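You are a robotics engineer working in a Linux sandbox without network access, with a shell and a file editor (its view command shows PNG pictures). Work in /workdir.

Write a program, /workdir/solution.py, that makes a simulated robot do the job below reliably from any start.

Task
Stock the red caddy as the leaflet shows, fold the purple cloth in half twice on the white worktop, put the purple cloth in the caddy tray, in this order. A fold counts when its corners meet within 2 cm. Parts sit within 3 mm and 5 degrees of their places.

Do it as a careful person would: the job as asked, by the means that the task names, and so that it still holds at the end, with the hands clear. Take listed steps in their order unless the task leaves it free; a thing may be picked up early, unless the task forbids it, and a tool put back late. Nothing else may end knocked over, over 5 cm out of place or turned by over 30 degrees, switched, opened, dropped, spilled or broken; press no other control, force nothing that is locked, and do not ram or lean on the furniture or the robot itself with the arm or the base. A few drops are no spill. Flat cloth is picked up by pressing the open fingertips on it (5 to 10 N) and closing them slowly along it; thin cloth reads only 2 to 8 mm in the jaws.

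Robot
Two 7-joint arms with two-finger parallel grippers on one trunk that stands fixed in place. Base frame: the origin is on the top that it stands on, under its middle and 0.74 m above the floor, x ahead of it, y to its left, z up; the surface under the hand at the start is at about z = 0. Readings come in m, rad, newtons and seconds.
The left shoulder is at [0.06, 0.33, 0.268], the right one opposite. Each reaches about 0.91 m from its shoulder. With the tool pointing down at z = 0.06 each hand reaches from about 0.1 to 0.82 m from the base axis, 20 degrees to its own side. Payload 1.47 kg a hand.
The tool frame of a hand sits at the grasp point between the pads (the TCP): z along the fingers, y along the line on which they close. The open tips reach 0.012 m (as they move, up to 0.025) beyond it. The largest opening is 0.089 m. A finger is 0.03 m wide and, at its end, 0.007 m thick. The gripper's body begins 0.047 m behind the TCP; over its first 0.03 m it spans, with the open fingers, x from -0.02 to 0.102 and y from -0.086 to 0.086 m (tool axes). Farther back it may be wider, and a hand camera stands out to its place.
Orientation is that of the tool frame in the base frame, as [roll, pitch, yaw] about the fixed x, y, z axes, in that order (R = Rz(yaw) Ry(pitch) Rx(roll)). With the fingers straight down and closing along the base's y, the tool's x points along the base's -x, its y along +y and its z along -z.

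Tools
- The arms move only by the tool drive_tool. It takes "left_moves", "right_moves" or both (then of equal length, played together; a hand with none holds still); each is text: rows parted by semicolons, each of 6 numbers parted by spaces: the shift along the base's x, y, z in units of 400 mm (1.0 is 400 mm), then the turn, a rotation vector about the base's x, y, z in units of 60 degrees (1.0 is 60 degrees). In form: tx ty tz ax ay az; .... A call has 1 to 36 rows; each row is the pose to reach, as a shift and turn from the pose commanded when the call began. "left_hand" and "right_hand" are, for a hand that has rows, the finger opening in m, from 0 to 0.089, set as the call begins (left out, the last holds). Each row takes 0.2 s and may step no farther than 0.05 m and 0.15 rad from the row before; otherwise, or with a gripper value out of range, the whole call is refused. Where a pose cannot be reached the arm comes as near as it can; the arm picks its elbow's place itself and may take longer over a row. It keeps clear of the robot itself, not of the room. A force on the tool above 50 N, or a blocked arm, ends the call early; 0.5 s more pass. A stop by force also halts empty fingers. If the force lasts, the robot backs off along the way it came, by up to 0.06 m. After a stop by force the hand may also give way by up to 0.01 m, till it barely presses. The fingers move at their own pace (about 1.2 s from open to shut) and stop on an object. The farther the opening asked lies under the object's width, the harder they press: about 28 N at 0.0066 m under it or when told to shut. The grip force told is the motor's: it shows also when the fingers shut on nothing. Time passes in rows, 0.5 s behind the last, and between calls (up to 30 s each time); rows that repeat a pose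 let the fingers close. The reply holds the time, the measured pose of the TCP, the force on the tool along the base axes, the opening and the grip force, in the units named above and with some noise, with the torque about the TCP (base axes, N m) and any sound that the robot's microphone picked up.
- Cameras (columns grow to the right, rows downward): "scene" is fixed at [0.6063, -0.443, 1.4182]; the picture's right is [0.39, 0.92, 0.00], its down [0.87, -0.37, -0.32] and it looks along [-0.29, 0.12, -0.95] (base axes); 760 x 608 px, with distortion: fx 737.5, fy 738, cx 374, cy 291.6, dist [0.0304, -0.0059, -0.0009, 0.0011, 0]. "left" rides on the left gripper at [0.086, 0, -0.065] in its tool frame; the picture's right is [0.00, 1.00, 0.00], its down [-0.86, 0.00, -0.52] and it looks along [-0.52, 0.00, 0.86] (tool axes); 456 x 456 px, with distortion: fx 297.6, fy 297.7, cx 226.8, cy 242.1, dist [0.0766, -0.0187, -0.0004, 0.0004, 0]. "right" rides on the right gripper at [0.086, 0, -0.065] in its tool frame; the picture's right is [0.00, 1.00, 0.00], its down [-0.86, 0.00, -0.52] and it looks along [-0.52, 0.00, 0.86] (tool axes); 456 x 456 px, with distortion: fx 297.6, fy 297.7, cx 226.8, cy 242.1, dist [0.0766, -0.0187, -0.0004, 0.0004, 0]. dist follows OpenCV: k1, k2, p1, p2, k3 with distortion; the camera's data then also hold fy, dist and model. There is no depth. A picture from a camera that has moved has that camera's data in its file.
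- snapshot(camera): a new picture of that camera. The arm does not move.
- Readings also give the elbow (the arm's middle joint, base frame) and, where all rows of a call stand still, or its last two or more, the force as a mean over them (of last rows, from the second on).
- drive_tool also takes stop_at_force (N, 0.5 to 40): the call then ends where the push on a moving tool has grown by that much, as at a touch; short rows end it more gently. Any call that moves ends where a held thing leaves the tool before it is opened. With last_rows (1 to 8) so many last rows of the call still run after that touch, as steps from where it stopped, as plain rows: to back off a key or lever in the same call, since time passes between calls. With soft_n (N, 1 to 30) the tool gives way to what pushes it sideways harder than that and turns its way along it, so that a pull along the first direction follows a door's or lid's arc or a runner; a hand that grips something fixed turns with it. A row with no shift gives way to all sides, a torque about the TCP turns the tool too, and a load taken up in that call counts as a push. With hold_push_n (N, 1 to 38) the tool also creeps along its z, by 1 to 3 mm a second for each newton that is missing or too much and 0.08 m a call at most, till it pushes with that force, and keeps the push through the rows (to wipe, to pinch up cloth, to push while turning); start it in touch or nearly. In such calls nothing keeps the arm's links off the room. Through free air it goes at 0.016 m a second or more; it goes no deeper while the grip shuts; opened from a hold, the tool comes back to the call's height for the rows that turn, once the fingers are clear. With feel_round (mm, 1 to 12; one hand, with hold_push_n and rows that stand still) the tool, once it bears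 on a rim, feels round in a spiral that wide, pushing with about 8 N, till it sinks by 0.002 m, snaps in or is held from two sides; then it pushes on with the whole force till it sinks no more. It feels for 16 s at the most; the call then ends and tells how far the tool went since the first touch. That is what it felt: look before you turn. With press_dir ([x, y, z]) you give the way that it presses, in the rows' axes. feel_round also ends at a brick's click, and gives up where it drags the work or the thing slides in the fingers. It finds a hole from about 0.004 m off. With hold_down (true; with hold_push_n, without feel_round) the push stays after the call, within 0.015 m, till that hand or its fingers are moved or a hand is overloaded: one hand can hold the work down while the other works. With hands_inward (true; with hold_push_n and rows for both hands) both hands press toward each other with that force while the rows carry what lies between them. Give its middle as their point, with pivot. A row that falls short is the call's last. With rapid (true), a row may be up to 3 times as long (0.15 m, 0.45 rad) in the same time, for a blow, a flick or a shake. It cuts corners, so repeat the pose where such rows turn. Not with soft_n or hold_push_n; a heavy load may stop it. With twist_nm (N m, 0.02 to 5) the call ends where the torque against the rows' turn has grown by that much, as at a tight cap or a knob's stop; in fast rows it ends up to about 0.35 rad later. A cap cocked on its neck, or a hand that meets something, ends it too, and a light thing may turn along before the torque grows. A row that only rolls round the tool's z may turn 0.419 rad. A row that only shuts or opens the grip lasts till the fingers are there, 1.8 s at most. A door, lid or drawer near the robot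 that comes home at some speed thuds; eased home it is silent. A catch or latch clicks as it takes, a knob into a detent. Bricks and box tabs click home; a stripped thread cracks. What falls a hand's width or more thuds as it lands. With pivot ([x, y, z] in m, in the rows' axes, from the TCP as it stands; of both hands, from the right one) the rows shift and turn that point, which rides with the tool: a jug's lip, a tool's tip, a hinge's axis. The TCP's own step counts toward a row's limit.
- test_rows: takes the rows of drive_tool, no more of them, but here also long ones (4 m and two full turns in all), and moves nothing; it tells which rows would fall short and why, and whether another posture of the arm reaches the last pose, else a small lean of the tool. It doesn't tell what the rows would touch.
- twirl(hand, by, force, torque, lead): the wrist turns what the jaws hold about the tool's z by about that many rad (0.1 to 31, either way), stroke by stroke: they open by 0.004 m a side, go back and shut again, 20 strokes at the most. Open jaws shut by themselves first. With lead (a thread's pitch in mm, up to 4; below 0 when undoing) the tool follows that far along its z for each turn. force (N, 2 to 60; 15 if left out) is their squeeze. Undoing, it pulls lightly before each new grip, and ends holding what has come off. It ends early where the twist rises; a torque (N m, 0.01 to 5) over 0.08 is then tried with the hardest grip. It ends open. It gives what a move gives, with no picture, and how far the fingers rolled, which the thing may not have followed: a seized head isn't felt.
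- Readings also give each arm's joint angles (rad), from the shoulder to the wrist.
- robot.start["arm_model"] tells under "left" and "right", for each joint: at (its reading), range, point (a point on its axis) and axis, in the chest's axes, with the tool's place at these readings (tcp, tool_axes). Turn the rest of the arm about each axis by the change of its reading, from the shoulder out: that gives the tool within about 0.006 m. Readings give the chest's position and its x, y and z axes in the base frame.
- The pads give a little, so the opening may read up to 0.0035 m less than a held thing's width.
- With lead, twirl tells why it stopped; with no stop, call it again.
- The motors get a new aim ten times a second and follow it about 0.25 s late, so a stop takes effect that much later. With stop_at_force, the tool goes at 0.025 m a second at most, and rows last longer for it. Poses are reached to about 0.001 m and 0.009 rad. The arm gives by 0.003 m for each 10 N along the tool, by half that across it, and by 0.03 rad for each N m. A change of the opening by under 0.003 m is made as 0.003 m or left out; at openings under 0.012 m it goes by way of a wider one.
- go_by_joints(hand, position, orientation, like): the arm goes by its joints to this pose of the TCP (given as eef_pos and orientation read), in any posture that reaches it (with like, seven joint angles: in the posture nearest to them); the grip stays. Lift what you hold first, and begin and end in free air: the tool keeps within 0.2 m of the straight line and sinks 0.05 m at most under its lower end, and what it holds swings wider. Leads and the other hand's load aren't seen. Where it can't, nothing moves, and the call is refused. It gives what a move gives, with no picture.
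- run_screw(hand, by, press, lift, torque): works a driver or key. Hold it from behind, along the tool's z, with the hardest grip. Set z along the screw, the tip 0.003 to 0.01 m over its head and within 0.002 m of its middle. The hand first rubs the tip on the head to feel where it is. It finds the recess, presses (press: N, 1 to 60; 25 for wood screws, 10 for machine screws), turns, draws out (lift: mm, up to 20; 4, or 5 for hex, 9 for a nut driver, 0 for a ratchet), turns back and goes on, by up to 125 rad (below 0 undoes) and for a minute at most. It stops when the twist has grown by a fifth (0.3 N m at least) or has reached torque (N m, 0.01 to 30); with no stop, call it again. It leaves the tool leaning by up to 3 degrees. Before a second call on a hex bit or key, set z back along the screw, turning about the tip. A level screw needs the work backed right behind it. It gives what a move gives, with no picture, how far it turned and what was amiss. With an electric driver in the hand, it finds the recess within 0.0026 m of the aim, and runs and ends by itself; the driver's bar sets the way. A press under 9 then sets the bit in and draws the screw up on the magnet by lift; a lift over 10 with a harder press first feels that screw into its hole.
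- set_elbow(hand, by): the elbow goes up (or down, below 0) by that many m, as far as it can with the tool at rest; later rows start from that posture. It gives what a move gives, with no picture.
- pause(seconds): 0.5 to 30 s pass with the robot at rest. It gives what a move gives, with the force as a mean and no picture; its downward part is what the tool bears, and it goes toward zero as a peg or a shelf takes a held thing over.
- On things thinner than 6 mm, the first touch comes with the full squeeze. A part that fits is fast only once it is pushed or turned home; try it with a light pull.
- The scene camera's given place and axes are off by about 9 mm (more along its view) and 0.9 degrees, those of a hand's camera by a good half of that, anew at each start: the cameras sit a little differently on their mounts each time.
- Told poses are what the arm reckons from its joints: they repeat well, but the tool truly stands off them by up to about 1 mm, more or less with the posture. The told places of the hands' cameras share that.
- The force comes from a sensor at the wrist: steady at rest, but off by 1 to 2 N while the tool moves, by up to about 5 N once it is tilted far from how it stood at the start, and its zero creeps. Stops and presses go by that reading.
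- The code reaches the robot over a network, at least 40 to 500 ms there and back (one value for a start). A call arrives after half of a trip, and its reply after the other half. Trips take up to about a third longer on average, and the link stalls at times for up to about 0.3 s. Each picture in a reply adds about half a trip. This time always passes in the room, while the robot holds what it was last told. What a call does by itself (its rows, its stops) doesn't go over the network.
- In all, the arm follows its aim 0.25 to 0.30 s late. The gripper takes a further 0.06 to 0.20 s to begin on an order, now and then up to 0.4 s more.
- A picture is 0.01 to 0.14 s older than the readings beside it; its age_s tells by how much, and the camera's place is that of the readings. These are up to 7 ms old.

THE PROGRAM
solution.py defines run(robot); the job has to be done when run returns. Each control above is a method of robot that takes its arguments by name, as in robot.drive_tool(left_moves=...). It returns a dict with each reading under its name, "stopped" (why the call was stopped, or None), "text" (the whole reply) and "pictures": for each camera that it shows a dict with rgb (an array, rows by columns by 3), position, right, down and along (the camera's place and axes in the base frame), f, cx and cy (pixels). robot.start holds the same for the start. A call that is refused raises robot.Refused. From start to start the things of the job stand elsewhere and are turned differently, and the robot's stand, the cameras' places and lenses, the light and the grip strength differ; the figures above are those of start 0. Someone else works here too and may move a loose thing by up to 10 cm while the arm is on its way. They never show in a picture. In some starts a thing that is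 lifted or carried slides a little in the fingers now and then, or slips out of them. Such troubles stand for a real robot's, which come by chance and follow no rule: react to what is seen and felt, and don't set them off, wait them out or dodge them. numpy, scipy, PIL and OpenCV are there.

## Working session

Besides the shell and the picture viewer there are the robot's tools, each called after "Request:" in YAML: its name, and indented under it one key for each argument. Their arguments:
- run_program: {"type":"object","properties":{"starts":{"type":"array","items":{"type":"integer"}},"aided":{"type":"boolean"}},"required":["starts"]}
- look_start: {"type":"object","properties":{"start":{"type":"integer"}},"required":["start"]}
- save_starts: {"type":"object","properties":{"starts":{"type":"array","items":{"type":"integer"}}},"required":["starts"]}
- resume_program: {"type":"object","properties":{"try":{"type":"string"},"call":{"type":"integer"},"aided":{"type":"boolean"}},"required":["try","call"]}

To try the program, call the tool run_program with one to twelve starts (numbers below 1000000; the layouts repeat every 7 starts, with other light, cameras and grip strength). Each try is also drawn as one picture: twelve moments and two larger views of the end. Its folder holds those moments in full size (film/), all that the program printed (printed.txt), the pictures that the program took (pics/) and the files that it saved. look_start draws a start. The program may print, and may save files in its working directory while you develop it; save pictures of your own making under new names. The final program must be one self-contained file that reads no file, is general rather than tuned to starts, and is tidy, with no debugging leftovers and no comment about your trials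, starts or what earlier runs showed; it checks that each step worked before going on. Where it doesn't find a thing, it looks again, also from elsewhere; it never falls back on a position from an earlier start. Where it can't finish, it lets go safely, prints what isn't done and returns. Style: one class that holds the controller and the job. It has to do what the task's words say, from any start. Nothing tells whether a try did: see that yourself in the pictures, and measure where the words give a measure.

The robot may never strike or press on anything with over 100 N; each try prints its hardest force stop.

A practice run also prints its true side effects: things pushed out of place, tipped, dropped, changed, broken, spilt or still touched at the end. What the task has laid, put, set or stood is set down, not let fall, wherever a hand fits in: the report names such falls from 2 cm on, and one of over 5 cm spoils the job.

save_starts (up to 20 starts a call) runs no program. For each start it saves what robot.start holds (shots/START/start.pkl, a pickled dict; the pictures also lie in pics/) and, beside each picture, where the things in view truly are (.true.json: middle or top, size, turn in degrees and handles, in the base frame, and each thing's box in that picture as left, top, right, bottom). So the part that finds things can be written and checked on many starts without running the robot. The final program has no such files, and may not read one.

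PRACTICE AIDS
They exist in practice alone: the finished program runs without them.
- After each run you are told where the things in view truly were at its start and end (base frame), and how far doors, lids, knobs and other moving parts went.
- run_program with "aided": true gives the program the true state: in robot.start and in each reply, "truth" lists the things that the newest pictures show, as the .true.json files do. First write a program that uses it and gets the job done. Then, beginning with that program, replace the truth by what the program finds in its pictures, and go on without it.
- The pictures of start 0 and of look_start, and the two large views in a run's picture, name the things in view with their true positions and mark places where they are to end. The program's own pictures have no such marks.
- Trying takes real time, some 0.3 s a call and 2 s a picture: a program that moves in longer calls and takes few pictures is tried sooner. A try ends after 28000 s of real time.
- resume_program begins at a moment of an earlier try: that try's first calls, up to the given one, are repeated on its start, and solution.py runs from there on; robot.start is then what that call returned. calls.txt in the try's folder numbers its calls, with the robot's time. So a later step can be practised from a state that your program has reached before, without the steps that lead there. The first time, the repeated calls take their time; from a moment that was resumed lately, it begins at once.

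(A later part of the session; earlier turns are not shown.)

```bash
cd /workdir; cat src/30_stock.py
```

```text
    # ------------------------------------------------------------ the caddy

    def search_caddy(self, hand):
        """Looks from one place after another till the caddy shows; returns that view."""
        for eye, side in (((0.42, 0.08, 0.36), -15), ((0.40, -0.12, 0.40), -30), ((0.42, 0.22, 0.40), 15),
                          ((0.45, 0.0, 0.50), 0)):
            view = self.look_from(hand, eye, at_height(eye - 0.2 * heading(side), 0.0), side)
            if view is None:
                continue
            self.white[hand] = self.white[hand] * white_of(view)
            view = self.look(hand)
            place = rough_caddy(view)
            if place is not None:
                self.caddy = place
                return view
        raise Trouble("the caddy was not found")

    def calibrate(self, hand):
        """Finds the caddy, and from its rims seen from several sides how the hand's camera truly sits."""
        for height in (0.24, 0.28, 0.21):
            self.mount[hand] = np.zeros(6)
            views = [self.search_caddy(hand)]
            row = on_caddy(self.caddy, 0.0, 0.0, RIM_Z)
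            for across_row, along_row, lower in ((0.18, 0.14, 0.0), (0.11, 0.0, 0.03), (0.12, -0.16, 0.0)):
                eye = on_caddy(self.caddy, across_row, along_row, height - lower)
                views.append(self.look_from(hand, eye, row, bearing(eye - row)))
            fit = fit_caddy([view for view in views if view is not None], self.caddy, PARTS)
            self.shift(hand, UP * (0.28 - self.aim[hand][0][2]))
            if fit is not None and fit[2] < 0.4:
                self.mount[hand], self.caddy = fit[:2]
                return
        raise Trouble("the caddy's sockets could not be measured")

    def refind_caddy(self, part=None):
        """Finds the caddy anew from over its tray, whatever stands in it or is held."""
        eye = on_caddy(self.caddy, 0.2, 0.0, 0.33)
        self.glide(*aimed(eye, on_caddy(self.caddy, 0.06, 0.0, 0.0), self.caddy[2]), part, within=0.05)
        view = self.look("right")
        place, score = match_rims(view, self.caddy, PARTS, 0.004)
        if score < 0.3:
            place = rough_caddy(view)
            if place is None:
                raise Trouble("the caddy is not where it was")
            place = match_rims(view, place, PARTS, 0.02)[0]
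        refitted = refit_caddy(view, place, PARTS, self.hidden_in(view, part))
        self.caddy = place if refitted is None else refitted

    def hidden_in(self, view, part):
        """The pixels that the stocked parts and the held one hide."""
        position, axes = self.pose("right")
        hidden = np.zeros_like(view.free)
        for other in self.stocked:
            hidden |= covered_by(view, above_rim(other), at_height(self.seat(other), RIM_Z), UP)
        if part is not None:
            hidden |= covered_by(view, part, position + axes @ self.held[0], axes @ self.held[1])
        return hidden

    def seat(self, part):
        return on_caddy(self.caddy, 0.0, part.seat, FLOOR_Z)

    def in_caddy(self, places, out):
        """Whether places lie over the caddy, no farther than `out` from its row toward the tray."""
        across_row, along_row, _ = np.transpose((places - at_height(self.caddy, 0.0)) @ tool(self.caddy[2]))
        return (across_row > -TRAY[0]) & (across_row < out) & (np.abs(along_row) < TRAY[3])

    def obstacles(self, but=None):
        """Posts for the parts, wherever they are, and for the caddy's walls and its row."""
        posts = [BRACKET]
        for part in PARTS:
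            if part in self.stocked:
                posts += posts_of(part, self.seat(part))
            elif part is not but and part.name in self.loose:
                posts += posts_of(part, *self.loose[part.name])
        along, out = np.arange(TRAY[2], TRAY[3] + 0.004, 0.007), np.arange(-TRAY[0], TRAY[1], 0.007)
        walls = [(x, y) for x in (-TRAY[0], 0.0, TRAY[0] - 0.002, TRAY[1] + 0.002) for y in along]
        walls += [(x, y) for x in out for y in (TRAY[2] - 0.002, TRAY[3] + 0.002)]
        return posts + [(*on_caddy(self.caddy, x, y, 0.0)[:2], 0.003, RIM_Z) for x, y in walls]

    # ------------------------------------------------------------ finding the parts

    def survey(self, wide):
        """Looks over the worktop from several sides and notes where the loose parts are."""
        places = [(-20, 0.40), (-45, 0.40), (-70, 0.40), (-95, 0.40)]
        if wide:
            places = [(68, 0.66), (52, 0.55), (35, 0.45), (8, 0.40)] + places
        self.shift("right", UP * max(0.25 - self.aim["right"][0][2], 0.0), jaws=JAWS_OPEN)
        views = [self.look("right") for way, radius in places
                 if self.swing("right", self.around("right", way, radius, 0.3), tool(way))]
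        grid = plan_grid(WORKTOP[0], WORKTOP[1] if wide else (WORKTOP[1][0], -0.1), 0.004, 0.0).reshape(-1, 3)
        for x, y, radius, _ in TALL:
            grid = grid[np.hypot(grid[:, 0] - x, grid[:, 1] - y) > radius + 0.01]
        on_row = grid[self.in_caddy(grid, TRAY[0])] + UP * RIM_Z
        coarse = plan_grid(*WORKTOP, 0.015, 0.015).reshape(-1, 3)
        purple, shown = (sum(pick(view.free & mask, project(view, coarse)) for view, mask in zip(views, masks))
                         for masks in ([view.masks["purple"] for view in views], [True] * len(views)))
        self.heap = [(x, y, 0.012, HEAP_Z) for x, y, _ in coarse[purple > 0.5 * shown]]
        self.loose = {}
        for part in sorted(PARTS, key=lambda p: p.paint[0][0] == "white"):
            if part in self.stocked:
                pose = (self.seat(part), UP)
            else:
                *pose, score = best_pose(views, part, *standing_poses(np.vstack([grid, on_row])))
                if wide and score < 0.5:
                    *lying, lying_score = best_pose(views, part, *lying_poses(part, grid[::2], (0.002, 0.022), 15))
                    pose, score = (lying, lying_score) if lying_score > score else (pose, score)
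                if score < 0.25:
                    continue
                self.loose[part.name] = tuple(pose)
            for view in views:
                view.free &= ~(covered_by(view, part, *pose) & ~view.masks["white"])

    def refresh(self, view, wanted):
        """Checks the standing parts against a new view; returns whether the wanted one was seen."""
        seen = False
        for part in PARTS:
            foot, axis = self.loose.get(part.name, (None, None))
            if foot is None or axis[2] < 0.98 or not paint_share(view, part, foot[None], axis[None])[1][0]:
                continue
            for spread in (0.012, 0.125):
                places = plan_grid(foot[:2] - spread, foot[:2] + spread, 0.002, foot[2]).reshape(-1, 3)
                found, _, score = best_pose([view], part, *standing_poses(places))
                if score > 0.45:
                    found = fit_part([view], part, lambda v: (found + np.r_[v, 0.0], UP), np.full(2, 0.01))[0]
                    self.loose[part.name] = (found, UP)
                    seen |= part is wanted
                    break
        return seen

    def measure_lying(self, part):
        """Looks at a fallen part from close by and from several sides; returns its foot and axis."""
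        foot, axis = self.loose[part.name]
        middle = foot + axis * height_of(part) / 2
        out = middle - self.base("right")
        ahead = np.interp(np.hypot(*out[:2]), (0.12, 0.3), (0.22, 0.12))
        views = []
        for side in bearing(out) + np.array([-45, -10, 30, -75, -105, 60, -130]):
            if len(views) < 3:
                views += filter(None, [self.look_from("right", middle + ahead * heading(side) + UP * 0.27, middle, side)])
        if len(views) < 2:
            raise Trouble(f"the hand can't get a look at the fallen {part.name}")
        places = plan_grid(middle[:2] - 0.045, middle[:2] + 0.045, 0.004, 0.0).reshape(-1, 3)
        foot, axis, _ = best_pose(views, part, *lying_poses(part, places, np.arange(0.002, 0.045, 0.007), 10))
        floor = FLOOR_Z * self.in_caddy(middle, TRAY[1])
        *pose, score = max((fit_lying(views, part, end, way, floor)
                            for end, way in ((foot, axis), (foot + axis * height_of(part), -axis))), key=lambda f: f[2])
        if score < 0.45:
            raise Trouble(f"the fallen {part.name} is not where it was")
        self.loose[part.name] = tuple(pose)
        return pose

    def measure_held(self, part, view):
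        """Corrects the held part's foot and axis in the tool frame by a view; returns whether it still sits well.

        One view hardly tells a sideways slide from a tilt, so the smaller change is preferred.
        """
        def search(slides, tilts, asides):
            slide, tilt, aside = (g.reshape(-1, 1) for g in np.meshgrid(slides, np.radians(tilts), asides))
            tilted = np.cos(tilt) * axis + np.sin(tilt) * sideways
            feet = foot + pads * axis - (pads + slide) * tilted + aside * sideways
            return best_pose([view], part, position + feet @ axes.T, tilted @ axes.T)

        if self.opening("right") < part.grip * 0.55:
            raise Trouble(f"the {part.name} slipped out of the hand")
        position, axes = self.pose("right")
        foot, axis = self.held
        pads, sideways = float((UP * 0.008 - foot) @ axis), np.cross((0, 1, 0), axis)
        fits = [search(np.arange(-0.004, 0.02, 0.0007), np.arange(-5, 5.1, 0.5), (-0.0008, 0.0, 0.0008))]
        fits += [search(np.arange(-0.004, 0.028, 0.0015), np.arange(-most, most + 1, 1.5), np.arange(-14, 15) * 0.0015)
                 for most in (4.5, 33)]
        kind = np.argmax([fit[2] + bonus for fit, bonus in zip(fits, (0.16, 0.0, -0.2))])
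        foot, axis, share = fit_part([view], part, bent(*fits[kind][:2], pads),
                                     np.array([0.0005, 0.0005, 0.001, 0.01, 0.01]), reaches=(3, 2))
        if share > 0.4 or kind:
            self.held = (foot - position) @ axes, axis @ axes
        return kind == 0 and fits[0][2] > 0.5 and self.opening("right") > part.grip * 0.75

    # ------------------------------------------------------------ handling the parts

    def route(self, goal):
        """A line for the right hand that keeps off its column, the worktop's edges and the parts that stand about."""
        start = self.aim["right"][0]
        if np.hypot(*(goal - start)[:2]) < 0.1:
            return np.array([start, goal])
        grid = plan_grid(*WORKTOP, 0.01, 0.0)
        cost = 1 + 30000 * nearness(np.linalg.norm(grid - self.base("right"), axis=2), 0.205)
        cost += 80 * nearness(np.minimum(grid[..., :2] - WORKTOP[0], WORKTOP[1] - grid[..., :2]).min(2), 0.2)
        for x, y, _, _ in TALL:
            cost += 300 * nearness(np.linalg.norm(grid - (x, y, 0), axis=2), 0.15)
        for foot in [foot for foot, _ in self.loose.values()] + [self.seat(part) for part in self.stocked]:
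            cost += 60 * nearness(np.linalg.norm((grid - foot)[..., :2], axis=2), 0.12)
        for across_row, along_row, weight in ((0.0, TRAY[2], 30), (-0.07, 0.0, 100)):
            place = on_caddy(self.caddy, across_row, along_row, 0.0)
            cost += weight * nearness(np.linalg.norm(grid - place, axis=2), 0.14)
        return cheapest_way(grid, cost, start, goal)

    def glide(self, position, axes, part=None, jaws=None, within=0.004):
        """Takes the right hand to a pose: up, across no higher than needed, and down; slowly if it holds a part."""
        points = hand_points(jaws or self.opening("right"))[::3]
        if part is not None:
            points = np.vstack([points, part_points(part, *self.held)])
        step = 0.035 if part is None else 0.016
        poses = [self.aim["right"]] + self.along("right", self.route(position), axes, step)
        posts = np.array(self.obstacles() + self.heap)
        heights = []
        for at, turned in poses:
            spread = points @ turned.T
            over = cdist(posts[:, :2], (at + spread)[:, :2]) < posts[:, 2:3] + 0.022
            heights.append(np.max(over * posts[:, 3:] - spread[:, 2]) + (0.035 if part is None else 0.02))
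        heights = np.maximum(ndimage.maximum_filter1d(heights, 3), [at[2] for at, _ in poses])
        heights = np.max(heights - 0.02 * np.abs(np.subtract.outer(*[np.arange(len(poses))] * 2)), axis=1)
        path = [(at_height(at, z), turned) for (at, turned), z in zip(poses, heights)]
        if self.move("right", *path, (position, axes), step=step + 0.011, jaws=jaws, rest=1):
            raise Trouble(self.state["stopped"])
        if not self.arrived("right", position, within):
            raise Trouble("the right hand could not get to its place")

    def best_grasp(self, options, opening, part, aside=0.0):
        """Of (cost, position, axes) options, the cheapest with room for the fingers that the arm gets to and from."""
        points = np.vstack([hand_points(opening), hand_points(min(opening, part.grip))])
        posts = [post for post in self.obstacles(but=part) + TALL if np.hypot(*(options[0][1][:2] - post[:2])) < 0.22]
        ranked = []
        for cost, position, axes in options:
            roll = wrap(bearing(position - self.base("right")) - yaw_of(axes))
            room = clearance(points @ axes.T + position, posts)
            cost += sum(nearness(np.linalg.norm(position - p) + 0.05 * np.linalg.norm(axes - a), 0.05) for p, a in self.tried)
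            if room > 0.0015 and abs(roll) < 168:
                ranked.append((cost + abs(roll) / 900 - min(room, 0.012) / 0.02, position, axes))
        line = self.route(at_height(options[0][1] + aside, max(options[0][1][2] + 0.06, 0.2)))
        for _, position, axes in sorted(ranked, key=lambda option: option[0])[:16]:
            visit = [(at, axes) for at in (position + UP * 0.055, position, position + UP * 0.04, line[-1])]
            if self.reaches("right", *self.along("right", line, axes, 0.035)[::-4][::-1], *visit):
                self.tried.append((position, axes))
                return position, axes
        return None

    def take(self, part, position, axes):
        """Lowers the open hand round a part and closes on it."""
        if self.move("right", (position, axes), step=0.01, stop_at_force=4, rest=1):
            raise Trouble(f"the hand met something on its way down to the {part.name}")
        self.set_jaws("right", 0.0)
        if not part.grip * 0.75 < self.opening("right") < part.grip + 0.002:
            raise Trouble(f"the {part.name} was not between the fingers")
        foot, axis = self.loose.pop(part.name)
        self.held = (foot - position) @ axes * (1, 0, 1), unit(axis @ axes * (1, 0, 1))

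    def pick_standing(self, part):
        """Takes a standing part by its top."""
        opening = min(part.grip + 0.024, JAWS_OPEN)
        for _ in range(4):
            foot = self.loose[part.name][0]
            pads = foot + UP * (height_of(part) - part.depth - 0.008)
            out = foot - self.base("right")
            least = np.interp(np.hypot(*out[:2]), (0.11, 0.14, 0.2, 0.21), (20, 14, 7, 0))
            options = []
            for lean in (least, least + 8, least + 16):
                for roll in range(-150, 151, 15) if lean == 0 else range(-30, 31, 15):
                    axes = tool(bearing(out) + roll, lean)
                    options.append((lean / 30 + abs(roll) / 600, pads - 0.008 * axes[:, 2], axes))
            grasp = self.best_grasp(options, opening, part)
            if grasp is None:
                raise Trouble(f"there is no room to take the {part.name}")
            position, axes = grasp
            above = at_height(position, foot[2] + height_of(part) + 0.045)
            self.glide(above + unit(out) * least / 700, axes, jaws=opening)
            if not self.refresh(self.look("right"), part):
                raise Trouble(f"the {part.name} is not where it was")
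            moved = self.loose[part.name][0] - foot
            if np.linalg.norm(moved) < 0.008:
                self.move("right", (above + moved - UP * 0.01, axes))
                return self.take(part, position + moved, axes)
        raise Trouble(f"the {part.name} does not stay put")

    def carried_to(self, foot, axes, axis=UP):
        """The tool pose, turned as little as may be from `axes`, that has the held part at `foot` along `axis`."""
        way = np.cross(axes @ self.held[1], axis)
        axes = turn(unit(way) * np.arctan2(np.linalg.norm(way), axes @ self.held[1] @ axis)) @ axes
        return foot - axes @ self.held[0], axes

    def let_go(self, part, gap, away):
        self.held = None
        self.set_jaws("right", min(part.grip + gap, JAWS_OPEN))
        self.shift("right", away, step=0.025)

    def set_in_tray(self, part):
        """Sets the held part down in the middle of the tray by touch: upright if the grasp allows, else on its side."""
        foot = on_caddy(self.caddy, 0.135, -0.02, FLOOR_Z)
        way = bearing(foot - self.base("right"))
        axes, axis = tool(way - 15, 30 * self.held[0][0] / height_of(part)), UP
        if self.held[1][2] > -0.5:
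            camera_at_top = self.held[1][0] > 0
            axes, axis = tool(way - 145 * camera_at_top), heading(way + (-145 if camera_at_top else 180))
            foot = on_caddy(self.caddy, 0.16, 0.02, FLOOR_Z + part.grip / 2) - axis * height_of(part) / 2
        position, axes = self.carried_to(foot, axes, axis)
        self.glide(position + UP * 0.04, axes, part)
        self.measure_held(part, self.look("right"))
        position, axes = self.carried_to(foot, axes, axis)
        self.move("right", (position + UP * 0.03, axes), (position - UP * 0.012, axes), step=0.004, stop_at_force=2)
        self.let_go(part, 0.03, -0.05 * axes[:, 2] + UP * 0.03)
        self.loose[part.name] = (foot, axis)

    def pick_lying(self, part, ways):
        """Takes a fallen part in an early one of these ways (height up it, yaw from its axis, lean, roll) that fits."""
        foot, axis = self.loose[part.name]
        for opening in (part.grip + 0.018, part.grip + 0.008):
            options = []
            for height, yaw, lean, roll in ways:
                axes = turn(axis * np.radians(roll)) @ tool(bearing(axis) + yaw, lean)
                lowest = (hand_points(part.grip) @ axes.T)[:, 2].min()
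                depth = min(part.grip / 2 - 0.003, 0.014 + abs(lean) / 4000 + abs(roll) / 2000) + 0.012 * abs(axis[2])
                options.append((len(options) / 60,
                                foot + axis * height - axes[:, 2] * (depth + lowest) / axes[2, 2], axes))
            grasp = self.best_grasp(options, opening, part)
            if grasp is not None:
                self.glide(grasp[0] + UP * (part.grip + 0.015), grasp[1], jaws=opening)
                self.take(part, *grasp)
                return True
        return False

    def roll_free(self, part):
        """Rolls a fallen part away from what it lies against, with the shut fingers on its back."""
        foot, axis = self.loose[part.name]
        posts, side = self.obstacles(but=part) + TALL, heading(bearing(axis) + 90)
        side = max(side, -side, key=lambda s: clearance(part_points(part, foot + 0.03 * s, axis), posts))
        top = foot + axis * height_of(part) * 0.45 + UP * (part.grip / 2 + tip_reach(0.0))
        options = [(abs(ahead), top + ahead * side, tool(bearing(side) + yaw))
                   for yaw in (0, 180) for ahead in (-0.005, 0.0, 0.005, 0.008)]
        grasp = self.best_grasp(options, 0.0, part)
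        if grasp is None:
            raise Trouble(f"there is no room to get at the fallen {part.name}")
        self.glide(grasp[0] + UP * 0.02, grasp[1], jaws=0.0)
        self.shift("right", -UP * 0.028, step=0.002, stop_at_force=2)
        stroke = 2 * (0.013 - (grasp[0] - top) @ side)
        self.shift("right", np.zeros(3), hold_push_n=4, rest=3)
        self.shift("right", side * stroke, step=0.002, hold_push_n=4, rest=4)
        self.shift("right", UP * 0.02, step=0.004)
        self.loose[part.name] = (foot + side * stroke / 2, axis)

    def stand_up(self, part):
        """Stands a fallen part up in the tray; where it lies awkwardly, it is first laid there the right way round."""
        length = height_of(part)
        for _ in range(5):
            foot, axis = self.measure_lying(part)
            hard = max(foot[2], foot[2] + axis[2] * length) < FLOOR_Z + part.grip / 2 + 0.003
            if hard and self.pick_lying(part, [(length * 0.76, 180, lean, 0) for lean in (-45, -38)]):
                return self.set_in_tray(part)
            if self.pick_lying(part, [(length * share, yaw, lean, roll)
                                      for lean, roll in ((0, 0), (0, 12), (0, -12), (20, 0), (-20, 0), (0, 24), (0, -24))
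                                      for share in (0.5, 0.65, 0.35, 0.78) for yaw in (180, 0)]):
                self.set_in_tray(part)
            else:
                self.roll_free(part)
            self.shift("right", UP * max(0.22 - self.aim["right"][0][2], 0.0), jaws=JAWS_OPEN)
        raise Trouble(f"the fallen {part.name} could not be stood up")

    def socket_pose(self, part):
        """The tool pose that seats the held part, or holds it a few millimetres short where the hand needs that."""
        options = []
        for yaw in range(-180, 180, 6):
            position, axes = self.carried_to(self.seat(part), tool(yaw))
            options += [(short / 0.015, position + UP * short, axes) for short in (0.0, 0.005, 0.01)]
        return self.best_grasp(options, part.grip + 0.008, part, 0.065 * heading(self.caddy[2]))

    def upright_in_socket(self, part, axes):
        """The tool pose near `axes` that has the held part in its socket; it leans off the other arm if it must."""
        for lean in (0, 2, 4):
            axis = unit(UP + np.radians(lean) * unit(self.seat(part) - self.base("left")))
            position, axes = self.carried_to(self.seat(part) + 0.02 * (UP - axis), axes, axis)
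            if self.reaches("right", (position + UP * 0.06, axes), (position, axes)):
                break
        return position, axes

    def lower_into_socket(self, part, position, axes, short, feel):
        """Takes the held part over its socket and down to this pose; returns whether it went in, else backs out."""
        def left_to_go():
            return (self.pose("right")[0] - position)[2]

        over = position + UP * (RIM_Z - FLOOR_Z + 0.012)
        if not self.move("right", (over + UP * 0.008, axes), (over, axes), step=0.005, stop_at_force=4, rest=1) \
                and self.arrived("right", over):
            self.move("right", (position + UP * (short or -0.003), axes), step=0.005, stop_at_force=3, rest=1)
            if self.opening("right") < part.grip * 0.55:
                raise Trouble(f"the {part.name} slipped out of the hand")
            if feel and left_to_go() > 0.02:
                self.move("right", self.aim["right"], hold_push_n=8, feel_round=3, press_dir=[0, 0, -1], rest=2)
                self.move("right", (at_height(self.aim["right"][0], position[2] + short), axes),
                          step=0.005, stop_at_force=3)
            if left_to_go() < 0.016:
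                return True
        self.shift("right", UP * (over[2] + 0.025 - self.aim["right"][0][2]), step=0.008)
        self.shift("right", 0.065 * heading(self.caddy[2]), step=0.016, rest=1)
        return False

    def insert(self, part, position, axes):
        """Measures part and socket from beside the socket, then lowers the part into it."""
        short = round((position + axes @ self.held[0])[2] - FLOOR_Z, 4)
        refound = False
        for attempt in range(4):
            beside = self.carried_to(on_caddy(self.caddy, 0.065, part.seat, RIM_Z + 0.025), axes)
            if not self.arrived("right", beside[0], 0.03):
                self.glide(*beside, part)
            view = self.look("right")
            if not self.measure_held(part, view):
                raise Trouble(f"the {part.name} slid in the fingers")
            position, axes = self.pose("right")
            place = refit_caddy(view, self.caddy, PARTS, self.hidden_in(view, part))
            if place is not None:
                self.caddy = place
            elif not refound:
                refound = True
                self.refind_caddy(part)
                continue
            drift = self.aim["right"][0] - position, turn_between(axes, self.aim["right"][1])
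            position, axes = self.upright_in_socket(part, axes)
            position, axes = position + drift[0], turn(drift[1]) @ axes
            if self.lower_into_socket(part, position, axes, short, attempt > 0):
                return self.leave_row(part)
        raise Trouble(f"the {part.name} does not go into its socket")

    def leave_row(self, part):
        """Lets go of a seated part and takes the hand out toward the tray, rising no more than it must."""
        def room(way):
            spreads = (points + way[0] + share * way[1] - UP * 0.008 for share in np.linspace(0.1, 1.0, 10))
            return min(0.002, *(clearance(spread, posts) for spread in spreads))

        self.let_go(part, 0.012, UP * 0.035)
        position, axes = self.aim["right"]
        points = position + hand_points(self.opening("right"))[::3] @ axes.T
        posts = self.obstacles() + posts_of(part, self.seat(part))
        up, out = max(((UP * rise, 0.09 * heading(self.caddy[2] + aside))
                       for rise in np.arange(0.005, 0.06, 0.005) for aside in (0, 15, -15)), key=room)
        self.move("right", (position + up, axes), (position + up + out, axes), step=0.025)

    def is_seated(self, part):
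        """Whether the part shows in its socket, seen from over the tray."""
        places = np.vstack([self.seat(part) + plan_grid((-0.003, -0.003), (0.0035, 0.0035), 0.001, rise).reshape(-1, 3)
                            for rise in RIM_Z - FLOOR_Z + np.arange(0.0, 0.045, 0.002)])
        for along_row in min(part.seat, 0.03) + np.array([0.0, -0.05]):
            eye = on_caddy(self.caddy, 0.19, along_row, 0.28)
            self.glide(*aimed(eye, self.seat(part) + UP * 0.02, bearing(eye - self.seat(part))), jaws=JAWS_OPEN, within=0.05)
            foot, _, score = best_pose([self.look("right")], above_rim(part), *standing_poses(places))
            if score > 0.4 and foot[2] < RIM_Z + 0.009:
                return True
        return False

    def stock_part(self, part):
        if part.name not in self.loose:
            raise Trouble(f"the {part.name} was not found")
        if self.loose[part.name][1][2] < 0.98:
            self.stand_up(part)
        self.pick_standing(part)
        target = self.socket_pose(part)
        if target is None:
            self.set_in_tray(part)
            self.pick_standing(part)
            target = self.socket_pose(part)
        if target is None:
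            raise Trouble(f"the hand has no room at the {part.name}'s socket")
        self.insert(part, *target)
        if not self.is_seated(part):
            raise Trouble(f"the {part.name} does not show in its socket")

    def free_hand(self, part):
        """After a mishap: sets down what the right hand still holds, and opens it."""
        self.shift("right", np.zeros(3), rest=4)
        if self.held is not None and self.opening("right") > part.grip * 0.55:
            try:
                self.set_in_tray(part)
            except Trouble:
                self.shift("right", -UP * 0.2 * (self.opening("right") > part.grip * 0.55), step=0.005, stop_at_force=2)
        self.let_go(part, 0.03, UP * 0.06)
        self.shift("right", UP * max(0.22 - self.aim["right"][0][2], 0.0))
        self.swing("right", self.around("right", 35, 0.4, 0.27), tool(35))

    def stock(self):
        self.survey(wide=False)
        for part in PARTS:
            self.tried = []
            for attempt in range(9):
                try:
                    if attempt:
                        self.free_hand(part)
                        self.refind_caddy()
                        if self.is_seated(part):
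                            break
                        self.survey(wide=True)
                    self.stock_part(part)
                    break
                except Trouble as trouble:
                    print(f"Trying again: {trouble}")
            else:
                raise Trouble(f"the {part.name} could not be stocked")
            self.loose.pop(part.name, None)
            self.stocked.append(part)
```

```bash
cd /workdir; cat dev/p6.py dev/f6.py dev/f6s.sh; cat mkf.sh; cat src/15_cloth_vision.py
```

```text
KINDS={134:dict(w=0.045,dy=0.001),135:dict(w=0.049,dy=0.0025),136:dict(w=0.052,dy=0.0,lat=0.05),137:dict(w=0.060,dy=-0.003,lat=0.05),
138:dict(w=0.070,dy=-0.002),139:dict(w=0.076,dy=-0.002,rw=0.06),140:dict(w=0.076,dy=0.0,lat=-0.05),141:dict(w=0.085,dy=0.0),
142:dict(w=0.085,dy=-0.003,rw=0.06),143:dict(w=0.0415,dy=0.0,lat=0.08),144:dict(w=0.045,dy=0.001,inset=0.005),145:dict(w=0.045,dy=0.001,inset=0.022)}
import os,re
class Done(Exception): pass
def schedule(w):
    out=[w,w-0.0035]
    while out[-1]>0.0195: out.append(out[-1]-min(0.005+0.001*len(out),0.008))
    return [x for x in out if x>0.015]+[0.012]
def run(robot):
    n=int(re.search(r'start(\d+)',os.getcwd()).group(1)); P=dict(w=0.0415,dy=0.0,lat=0.0,rw=None,rdy=0.0,inset=0.013,push=PUSH,lean=35); P.update(KINDS[n])
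    spy=Spy(robot); j=Job(spy); spy.limit=1500; print('KIND',KINDS[n])
    ctrace(j,spy); trace(j,spy,['measure_held','lower_into_socket','set_in_tray','stand_up'])
    st=j.stock
    def st2(): st(); print('STOCKED',spy.last['time_s'],'real %.0f'%(time.time()-spy.t0),{h:[np.round(j.white[h],1).tolist(),np.round(j.mount[h],5).tolist(),np.round(j.caddy,5).tolist()] for h in HANDS})
    j.stock=st2
    def sh(tag): spy.tag=tag; ys(spy,'F2 '+tag+' w %.1f %.1f'%(j.opening('left')*1000,j.opening('right')*1000))
    def fold_first(hem,beyond,extra):
        half = np.linalg.norm(hem[0] - hem[1]) / 2 + extra
        span = j.lift_by_midline(*(hem + half * unit(beyond - hem)), [["right"], ["left"]], [0.04])
        y,lat=-0.235,P['lat']
        j.carry_between([(0.435,y+lat,j.fingertips('left')[2]),(0.435,y+lat,0.097)],span,rest=2)
        j.carry_between([(0.39,y+lat*0.85,0.057),(0.33,y+lat*0.55,0.022),(0.25,y,0.005)],span,step=0.012,rest=2)
        j.release(HANDS)
    j.fold_first=fold_first
    def fold_second(c):
        j.wait_aside('right')
        t=np.array(spy.truth['purple cloth']['own_corners']); print('F2 strip y',np.round(t[:,1]*1000,1),'x',np.round(t[:,0]*1000).astype(int),'seen',np.round(c[[3,2,0,1],1]*1000,1))
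        along=unit(c[2]-c[3]); left=c[2:].mean(0)+P['dy']*along; right=c[:2].mean(0)+P['rdy']*along; way=unit(left-right)
        grips={'left':(left-P['inset']*way,bearing(way)),'right':(right+0.013*way,bearing(-way))}
        ws={'left':P.get('ws') or schedule(P['w']),'right':P.get('rws') or schedule(P['rw'] or P['w'])}
        k=max(map(len,ws.values())); ws={h:[w[0]]*(k-len(w))+list(w)+[0.0] for h,w in ws.items()}
        for h,(p,yaw) in grips.items(): j.press(h,p,yaw,ws[h][0],P['push'],3)
        print('F2 pressed',*['%s %s w %.1f'%(h,np.round(j.fingertips(h)*1000,1),j.opening(h)*1000) for h in HANDS])
        for i in range(1,k+1):
            j.drive({h:[j.aim[h]] for h in HANDS},jaws={h:ws[h][i] for h in HANDS},rest=0 if i<k else 5,hold_push_n=P['push'])
        sh('shut')
        j.carry({h:[j.raised(h,0.166)] for h in HANDS},0.018,rest=2); sh('hang'); span=j.span()
        poses={h:[] for h in HANDS}
        for x,y,z,lean,ahead in P.get('landing',LANDING):
            point=np.array([x,y,z]); poses['left'].append(tipped(point,tool(0,lean,90))); poses['right'].append(j.fingers_at('right',point-span*heading(ahead),180))
        j.tow({h:w[:1] for h,w in poses.items()},0.02,4)
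        j.tow({h:w[1:] for h,w in poses.items()},0.012,2)
        j.release(HANDS,0.022); j.wait_aside('left'); j.view_cloth(); ys(spy,'F2 end','right'); raise Done
    j.fold_second=fold_second
    sp=j.spread; cnt=[0]
    def sp2(*a):
        cnt[0]+=1
        if cnt[0]>1: print('LOST'); raise Done
        return sp(*a)
    j.spread=sp2
    try: j.run()
    except Done: pass
    except TimeoutError as e: print('GAVE UP',e)
    except Exception:
        import traceback; print('CRASH',traceback.format_exc())
    print('real %.0f'%(time.time()-spy.t0))
#!/bin/bash
for d in "$@"; do echo "== $(basename $d) $(grep KIND $d/log.txt | tr -d "' ") $(grep -o 'STOCKED [0-9]*' $d/log.txt) $(grep -c 'Trying' $d/log.txt)x $(tail -1 $d/log.txt)"; grep -e "^F2" -e LOST -e CRASH -e "^Trying" -e "Giving" $d/log.txt | grep -v "${X:-zzz}" | cut -c1-130 | sed 's/^F2 /  /'; done
#!/bin/bash
cd /workdir; ./mk.sh src/*.py dev/model.py dev/cals.py dev/dbg.py dev/cl.py "$@"; python3 -c "import solution"
# ---------------------------------------------------------------- the cloth

def cloth_plan(views, z=0.002):
    """The cloth from above, a millimetre to the cell: the places that are purple in every view that shows them."""
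    def judged(grid):
        pixels = [project(view, grid) for view in views]
        shown = [pick(view.free, at) for view, at in zip(views, pixels)]
        bare = [seen & (sample(view.masks["purple"], at) < 0.5) for view, at, seen in zip(views, pixels, shown)]
        return np.any(shown, axis=0) & ~np.any(bare, axis=0), np.any(shown, axis=0)

    coarse = plan_grid(WORKTOP[0], np.add(WORKTOP[1], 0.06), 0.006, z)
    labels, count = ndimage.label(ndimage.binary_opening(judged(coarse)[0]))
    if not count:
        return None
    spots = coarse[labels == np.bincount(labels[labels > 0]).argmax()]
    grid = plan_grid(spots.min(0) - 0.07, spots.max(0) + 0.07, 0.001, z)
    cloth, shown = judged(grid)
    labels = ndimage.label(ndimage.binary_closing(cloth, iterations=1))[0]
    cloth = ndimage.binary_fill_holes(labels == np.bincount(labels[labels > 0]).argmax())
    outline = max(cv2.findContours(np.uint8(cloth), cv2.RETR_EXTERNAL, cv2.CHAIN_APPROX_NONE)[0], key=len)[:, 0]
    cells = outline[:, 1], outline[:, 0]
    return SimpleNamespace(grid=grid, cloth=cloth, outline=grid[cells], hidden=disc_mean(~shown, 10)[cells] > 0.01)


def on_plan(plan, layer, points):
    return pick(layer, (points - plan.grid[0, 0])[..., 1::-1] / 0.001)


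def disc_mean(layer, radius):
    disc = np.float32(np.hypot(*np.ogrid[-radius:radius + 1, -radius:radius + 1]) <= radius)
    return cv2.filter2D(np.float32(layer), -1, disc / disc.sum(), borderType=cv2.BORDER_CONSTANT)


def outward(plan, at):
    """The way out of the cloth at a place of its outline."""
    return unit(at - plan.grid[plan.cloth & (np.linalg.norm(plan.grid - at, axis=2) < 0.02)].mean(0))


def tips_of(plan):
    """The outline's pointed places, each with the way that it points and the cloth's share of discs round it."""
    shares = np.column_stack([on_plan(plan, disc_mean(plan.cloth, radius), plan.outline) for radius in (7, 16)])
    blunt = shares.mean(1)
    tips = []
    for k in np.flatnonzero((blunt == ndimage.minimum_filter1d(blunt, 41, mode="wrap")) & ~plan.hidden):
        at = plan.outline[k]
        if all(np.linalg.norm(at - tip.at) > 0.01 for tip in tips):
            tips.append(SimpleNamespace(at=at, out=outward(plan, at), shares=shares[k]))
    return tips


def quadrangle(plan):
    """The corners of the four straight sides that fit the cloth's outline, and how far the outline strays from them."""
    outline = plan.outline[:, :2]
    corners = cv2.boxPoints(cv2.minAreaRect(np.float32(outline * 1000))) / 1000.0
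    for _ in range(3):
        ways = unit(np.roll(corners, -1, 0) - corners)
        normals = ways[:, ::-1] * (1, -1)
        off = np.abs(outline @ normals.T - (corners * normals).sum(1))
        lines = [cv2.fitLine(np.float32(outline[off.argmin(1) == k] * 1000), cv2.DIST_L1, 0, 0.01, 0.01).ravel()
                 for k in range(4)]
        rows = np.array([(way_y, -way_x, (way_y * x - way_x * y) / 1000) for way_x, way_y, x, y in lines])
        corners = np.array([np.linalg.lstsq(rows[[k - 1, k], :2], rows[[k - 1, k], 2], rcond=None)[0] for k in range(4)])
    return np.column_stack([corners, np.zeros(4)]), float(off.min(1).max())


def oblong(plan, across_x, along_y, rough=0.009):
    """The corners (near right, near left, far left, far right) if the cloth lies as a neat oblong of this size."""
    corners, stray = quadrangle(plan)
    corners = corners[np.argsort([(-90.0 - bearing(corner - corners.mean(0))) % 360 for corner in corners])]
    sides = np.linalg.norm(corners - np.roll(corners, -1, 0), axis=1)
    fits = all(low < side < high for side, (low, high) in zip(sides, (along_y, across_x) * 2))
    return corners if fits and stray < rough else None


def far_part(plan):
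    """The outline of the cloth's farthest 19 cm."""
    return SimpleNamespace(outline=np.maximum(plan.outline, (plan.outline[:, 0].max() - 0.19, -np.inf, -np.inf)))


def at_outline(plan, points):
    return plan.outline[cdist(points, plan.outline).argmin(1)]


def bite_of(plan, tip, depth):
    """Where, which way and how wide the open fingers go down to take in a tip: a narrow one by its last `depth`."""
    if tip.shares[1] > 0.24:
        return tip.at - (depth + 0.011) * tip.out, bearing(tip.out), 0.04
    near = plan.grid[plan.cloth & (np.linalg.norm(plan.grid - tip.at, axis=2) < 0.06)]
    off = np.linalg.norm(near - tip.at, axis=1)
    end, rest = near[off < 0.012], near[off > 0.018]
    options = []
    for yaw in bearing(tip.out) + np.arange(-90, 91, 5):
        out, side = heading(yaw), heading(yaw + 90)
        middle = out * ((end @ out).max() - depth + 0.015) + side * (end @ side).mean()
        beyond = np.maximum(np.abs((rest - middle) @ np.column_stack([out, side])) - (0.015, 0.022), 0.0)
        options.append((nearness(np.linalg.norm(beyond, axis=1), 0.016).sum() + abs(yaw - bearing(tip.out)) / 5, yaw, middle))
    _, yaw, middle = min(options, key=lambda option: option[0])
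    return middle, yaw, 0.03


def purple_share(views, points):
    """How many of the points that the views show are cloth in them."""
    pixels = [project(view, points) for view in views]
    shown = sum(pick(view.free, at).sum() for view, at in zip(views, pixels))
    return sum(pick(view.free & view.masks["purple"], at).sum() for view, at in zip(views, pixels)) / max(shown, 1)
```

```bash
cd /workdir; d=$(ls -d runs/089_start144); cut -c1-200 $d/log.txt | sed -n 1,70p; ls $d; ls $d/pics | wc -l
```

```text
KIND {'w': 0.045, 'dy': 0.001, 'inset': 0.005}
[68 s15] measure_held cleaner can view -> True
[76 s15] lower_into_socket cleaner can -> True
  [108.7]  drive_tool right [ 0.2167 -0.0991  0.1911] w 0.0277 F [-0.1, -0.3, 0.1] q [-0.05 -1.03  0.86  2.66  0.72  1.37 -0.8 ]  stopped in row 16 (right hand): the held thing left the tool; the comm
Trying again: stopped in row 16 (right hand): the held thing left the tool; the commanded pose is now the measured one
[176 s32] measure_held dye can view -> True
[183 s32] set_in_tray dye can -> None
[211 s36] measure_held dye can view -> True
[218 s36] set_in_tray dye can -> None
[218 s36] stand_up dye can -> None
  [230.8]  drive_tool right [0.1787 0.0594 0.1742] w 0.0168 F [-0.2, 0.2, 0.1] q [ 1.28 -0.14 -0.    2.36  0.    0.92 -0.76]  stopped in row 8 (right hand): the held thing left the tool; the commanded
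Trying again: stopped in row 8 (right hand): the held thing left the tool; the commanded pose is now the measured one
[301 s52] measure_held dye can view -> True
[307 s52] set_in_tray dye can -> None
[336 s56] measure_held dye can view -> False
[342 s56] set_in_tray dye can -> None
[342 s56] stand_up dye can -> None
[361 s58] measure_held dye can view -> True
[369 s58] lower_into_socket dye can -> True
Trying again: the dye can does not show in its socket
[427 s64] measure_held developer can view -> True
[436 s64] lower_into_socket developer can -> True
[468 s67] measure_held lamp view -> True
[476 s67] lower_into_socket lamp -> True
  [502.2]  drive_tool right [ 0.2375 -0.4374  0.148 ] w 0.0 F [-0.8, 0.3, -0.2] q [ 0.28 -1.27 -0.79  2.93 -0.75  1.42  0.67]  stopped in row 13 (right hand): the held thing left the tool; the command
Trying again: stopped in row 13 (right hand): the held thing left the tool; the commanded pose is now the measured one
[558] stand_up TROUBLE the crayon was not between the fingers
Trying again: the crayon was not between the fingers
[626 s98] measure_held crayon view -> True
  [632.0] set_in_tray drive_tool right [0.3355 0.1052 0.1175] w 0.0535 F [-0.3, -0.2, -0.9] q [ 0.86  1.29  0.32  0.42 -0.08  2.28  0.3 ] SHORT 
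      ['right hand out of reach, approached as far as the arm can: row 2 (row 2: the arm is stretched; short by 0.013 m and 0.0 rad)']
[632 s98] set_in_tray crayon -> None
[632 s98] stand_up crayon -> None
[648 s100] measure_held crayon view -> True
[655 s100] lower_into_socket crayon -> True
STOCKED 662.5 real 604 {'left': [[194.0, 188.0, 169.0], [-0.00049, -0.00068, 0.00285, 0.00533, -0.00719, -0.00896], [0.17376, 0.09264, 1.99912]], 'right': [[215.0, 201.0, 181.0], [-0.00491, 0.00504, 0
[671 s102] view [[198,-319,1],[143,-220,1],[334,-243,1],[223,-389,2]] sides [113 204 225 181] stray 24 gaps [ 74 113 192]
     tip left [ 0.334 -0.24 ] @-54 [32 21] corner 2 at 3 mm
     pinch left [ 344 -238   -1] yaw -13 w 1.7
[696 s104] view [[194,-316,1],[143,-232,1],[336,-122,49],[328,-399,2]] sides [ 69 245 338 257] stray 31 gaps [ 98 158 281]
     tip right [ 0.328 -0.397] @-71 [32 27] corner 3 at 2 mm
     pinch right [ 322 -379    1] yaw -67 w 2.8
[730 s105] stretch  -> 0.2890
[745 s107] lay_out  -> True
[745 s107] next_step view found -> laid
[753 s108] view [[189,-411,1],[193,-104,1],[416,-95,-88],[414,-406,-91]] sides [311 222 309 223] stray 6 gaps [240 243 399]
     pinch right [ 349 -393    1] yaw -90 w 2.5
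     pinch left [ 348 -112    1] yaw 91 w 2.8
[832 s108] next_step view laid -> strip
[841 s109] view [[392,-395,1],[402,-85,6],[404,-79,7],[395,-389,2]] sides [314 157 313 159] stray 3 gaps [  6   7 316]
F2 strip y [-395.  -85.  -79. -389.] x [392 402 404 395] seen [-392.   -79.3 -387.7  -74. ]
F2 pressed left [ 395.7 -235.6    3.9] w 44.8 right [ 256.5 -230.8    2.6] w 45.1
F2 shut w 6.4 4.5 y [-389 -104  -98 -382] x [385 406 408 389] z [1 6 8 2] max 292
F2 hang w 3.6 4.5 y [-240 -231 -230 -234] x [383 405 408 400] z [ 1 28 28 24] max 38
[904 s112] view [[364,-339,1],[381,-306,1],[388,-301,2],[382,-313,3]] sides [152 157 185 180] stray 22 gaps [ 7  9 45]
F2 end y [-339 -306 -301 -313] x [364 381 388 382] z [1 1 2 3] max 45
real 1009
calls.txt
film
film.png
log.txt
pics
printed.txt
s000_left.pkl
s001_left.pkl
s002_left.pkl
s003_left.pkl
s004_left.pkl
s005_right.pkl
s006_right.pkl
s007_right.pkl
s008_right.pkl
s009_right.pkl
s010_right.pkl
s011_right.pkl
s012_right.pkl
s013_right.pkl
s014_right.pkl
s015_right.pkl
s016_right.pkl
s017_right.pkl
s018_right.pkl
s019_right.pkl
s020_right.pkl
s021_right.pkl
s022_right.pkl
s023_right.pkl
s024_right.pkl
s025_right.pkl
s026_right.pkl
s027_right.pkl
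s028_right.pkl
s029_right.pkl
s030_right.pkl
s031_right.pkl
s032_right.pkl
s033_right.pkl
s034_right.pkl
s035_right.pkl
s036_right.pkl
s037_right.pkl
s038_right.pkl
s039_right.pkl
s040_right.pkl
s041_right.pkl
s042_right.pkl
s043_right.pkl
s044_right.pkl
s045_right.pkl
s046_right.pkl
s047_right.pkl
s048_right.pkl
s049_right.pkl
s050_right.pkl
s051_right.pkl
s052_right.pkl
s053_right.pkl
s054_right.pkl
s055_right.pkl
s056_right.pkl
s057_right.pkl
s058_right.pkl
s059_right.pkl
s060_right.pkl
s061_right.pkl
s062_right.pkl
s063_right.pkl
s064_right.pkl
s065_right.pkl
s066_right.pkl
s067_right.pkl
s068_right.pkl
s069_right.pkl
s070_right.pkl
s071_right.pkl
s072_right.pkl
s073_right.pkl
s074_right.pkl
s075_right.pkl
s076_right.pkl
s077_right.pkl
s078_right.pkl
s079_right.pkl
s080_right.pkl
s081_right.pkl
s082_right.pkl
s083_right.pkl
s084_right.pkl
s085_right.pkl
s086_right.pkl
s087_right.pkl
s088_right.pkl
s089_right.pkl
s090_right.pkl
s091_right.pkl
s092_right.pkl
s093_right.pkl
s094_right.pkl
s095_right.pkl
s096_right.pkl
s097_right.pkl
s098_right.pkl
s099_right.pkl
s100_right.pkl
s101_right.pkl
s102_right.pkl
s103_left.pkl
s104_right.pkl
s105_right.pkl
s106_left.pkl
s107_right.pkl
s108_right.pkl
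s109_right.pkl
s110_left.pkl
s111_left.pkl
s112_right.pkl
s113_right.pkl
solution.py
234
```

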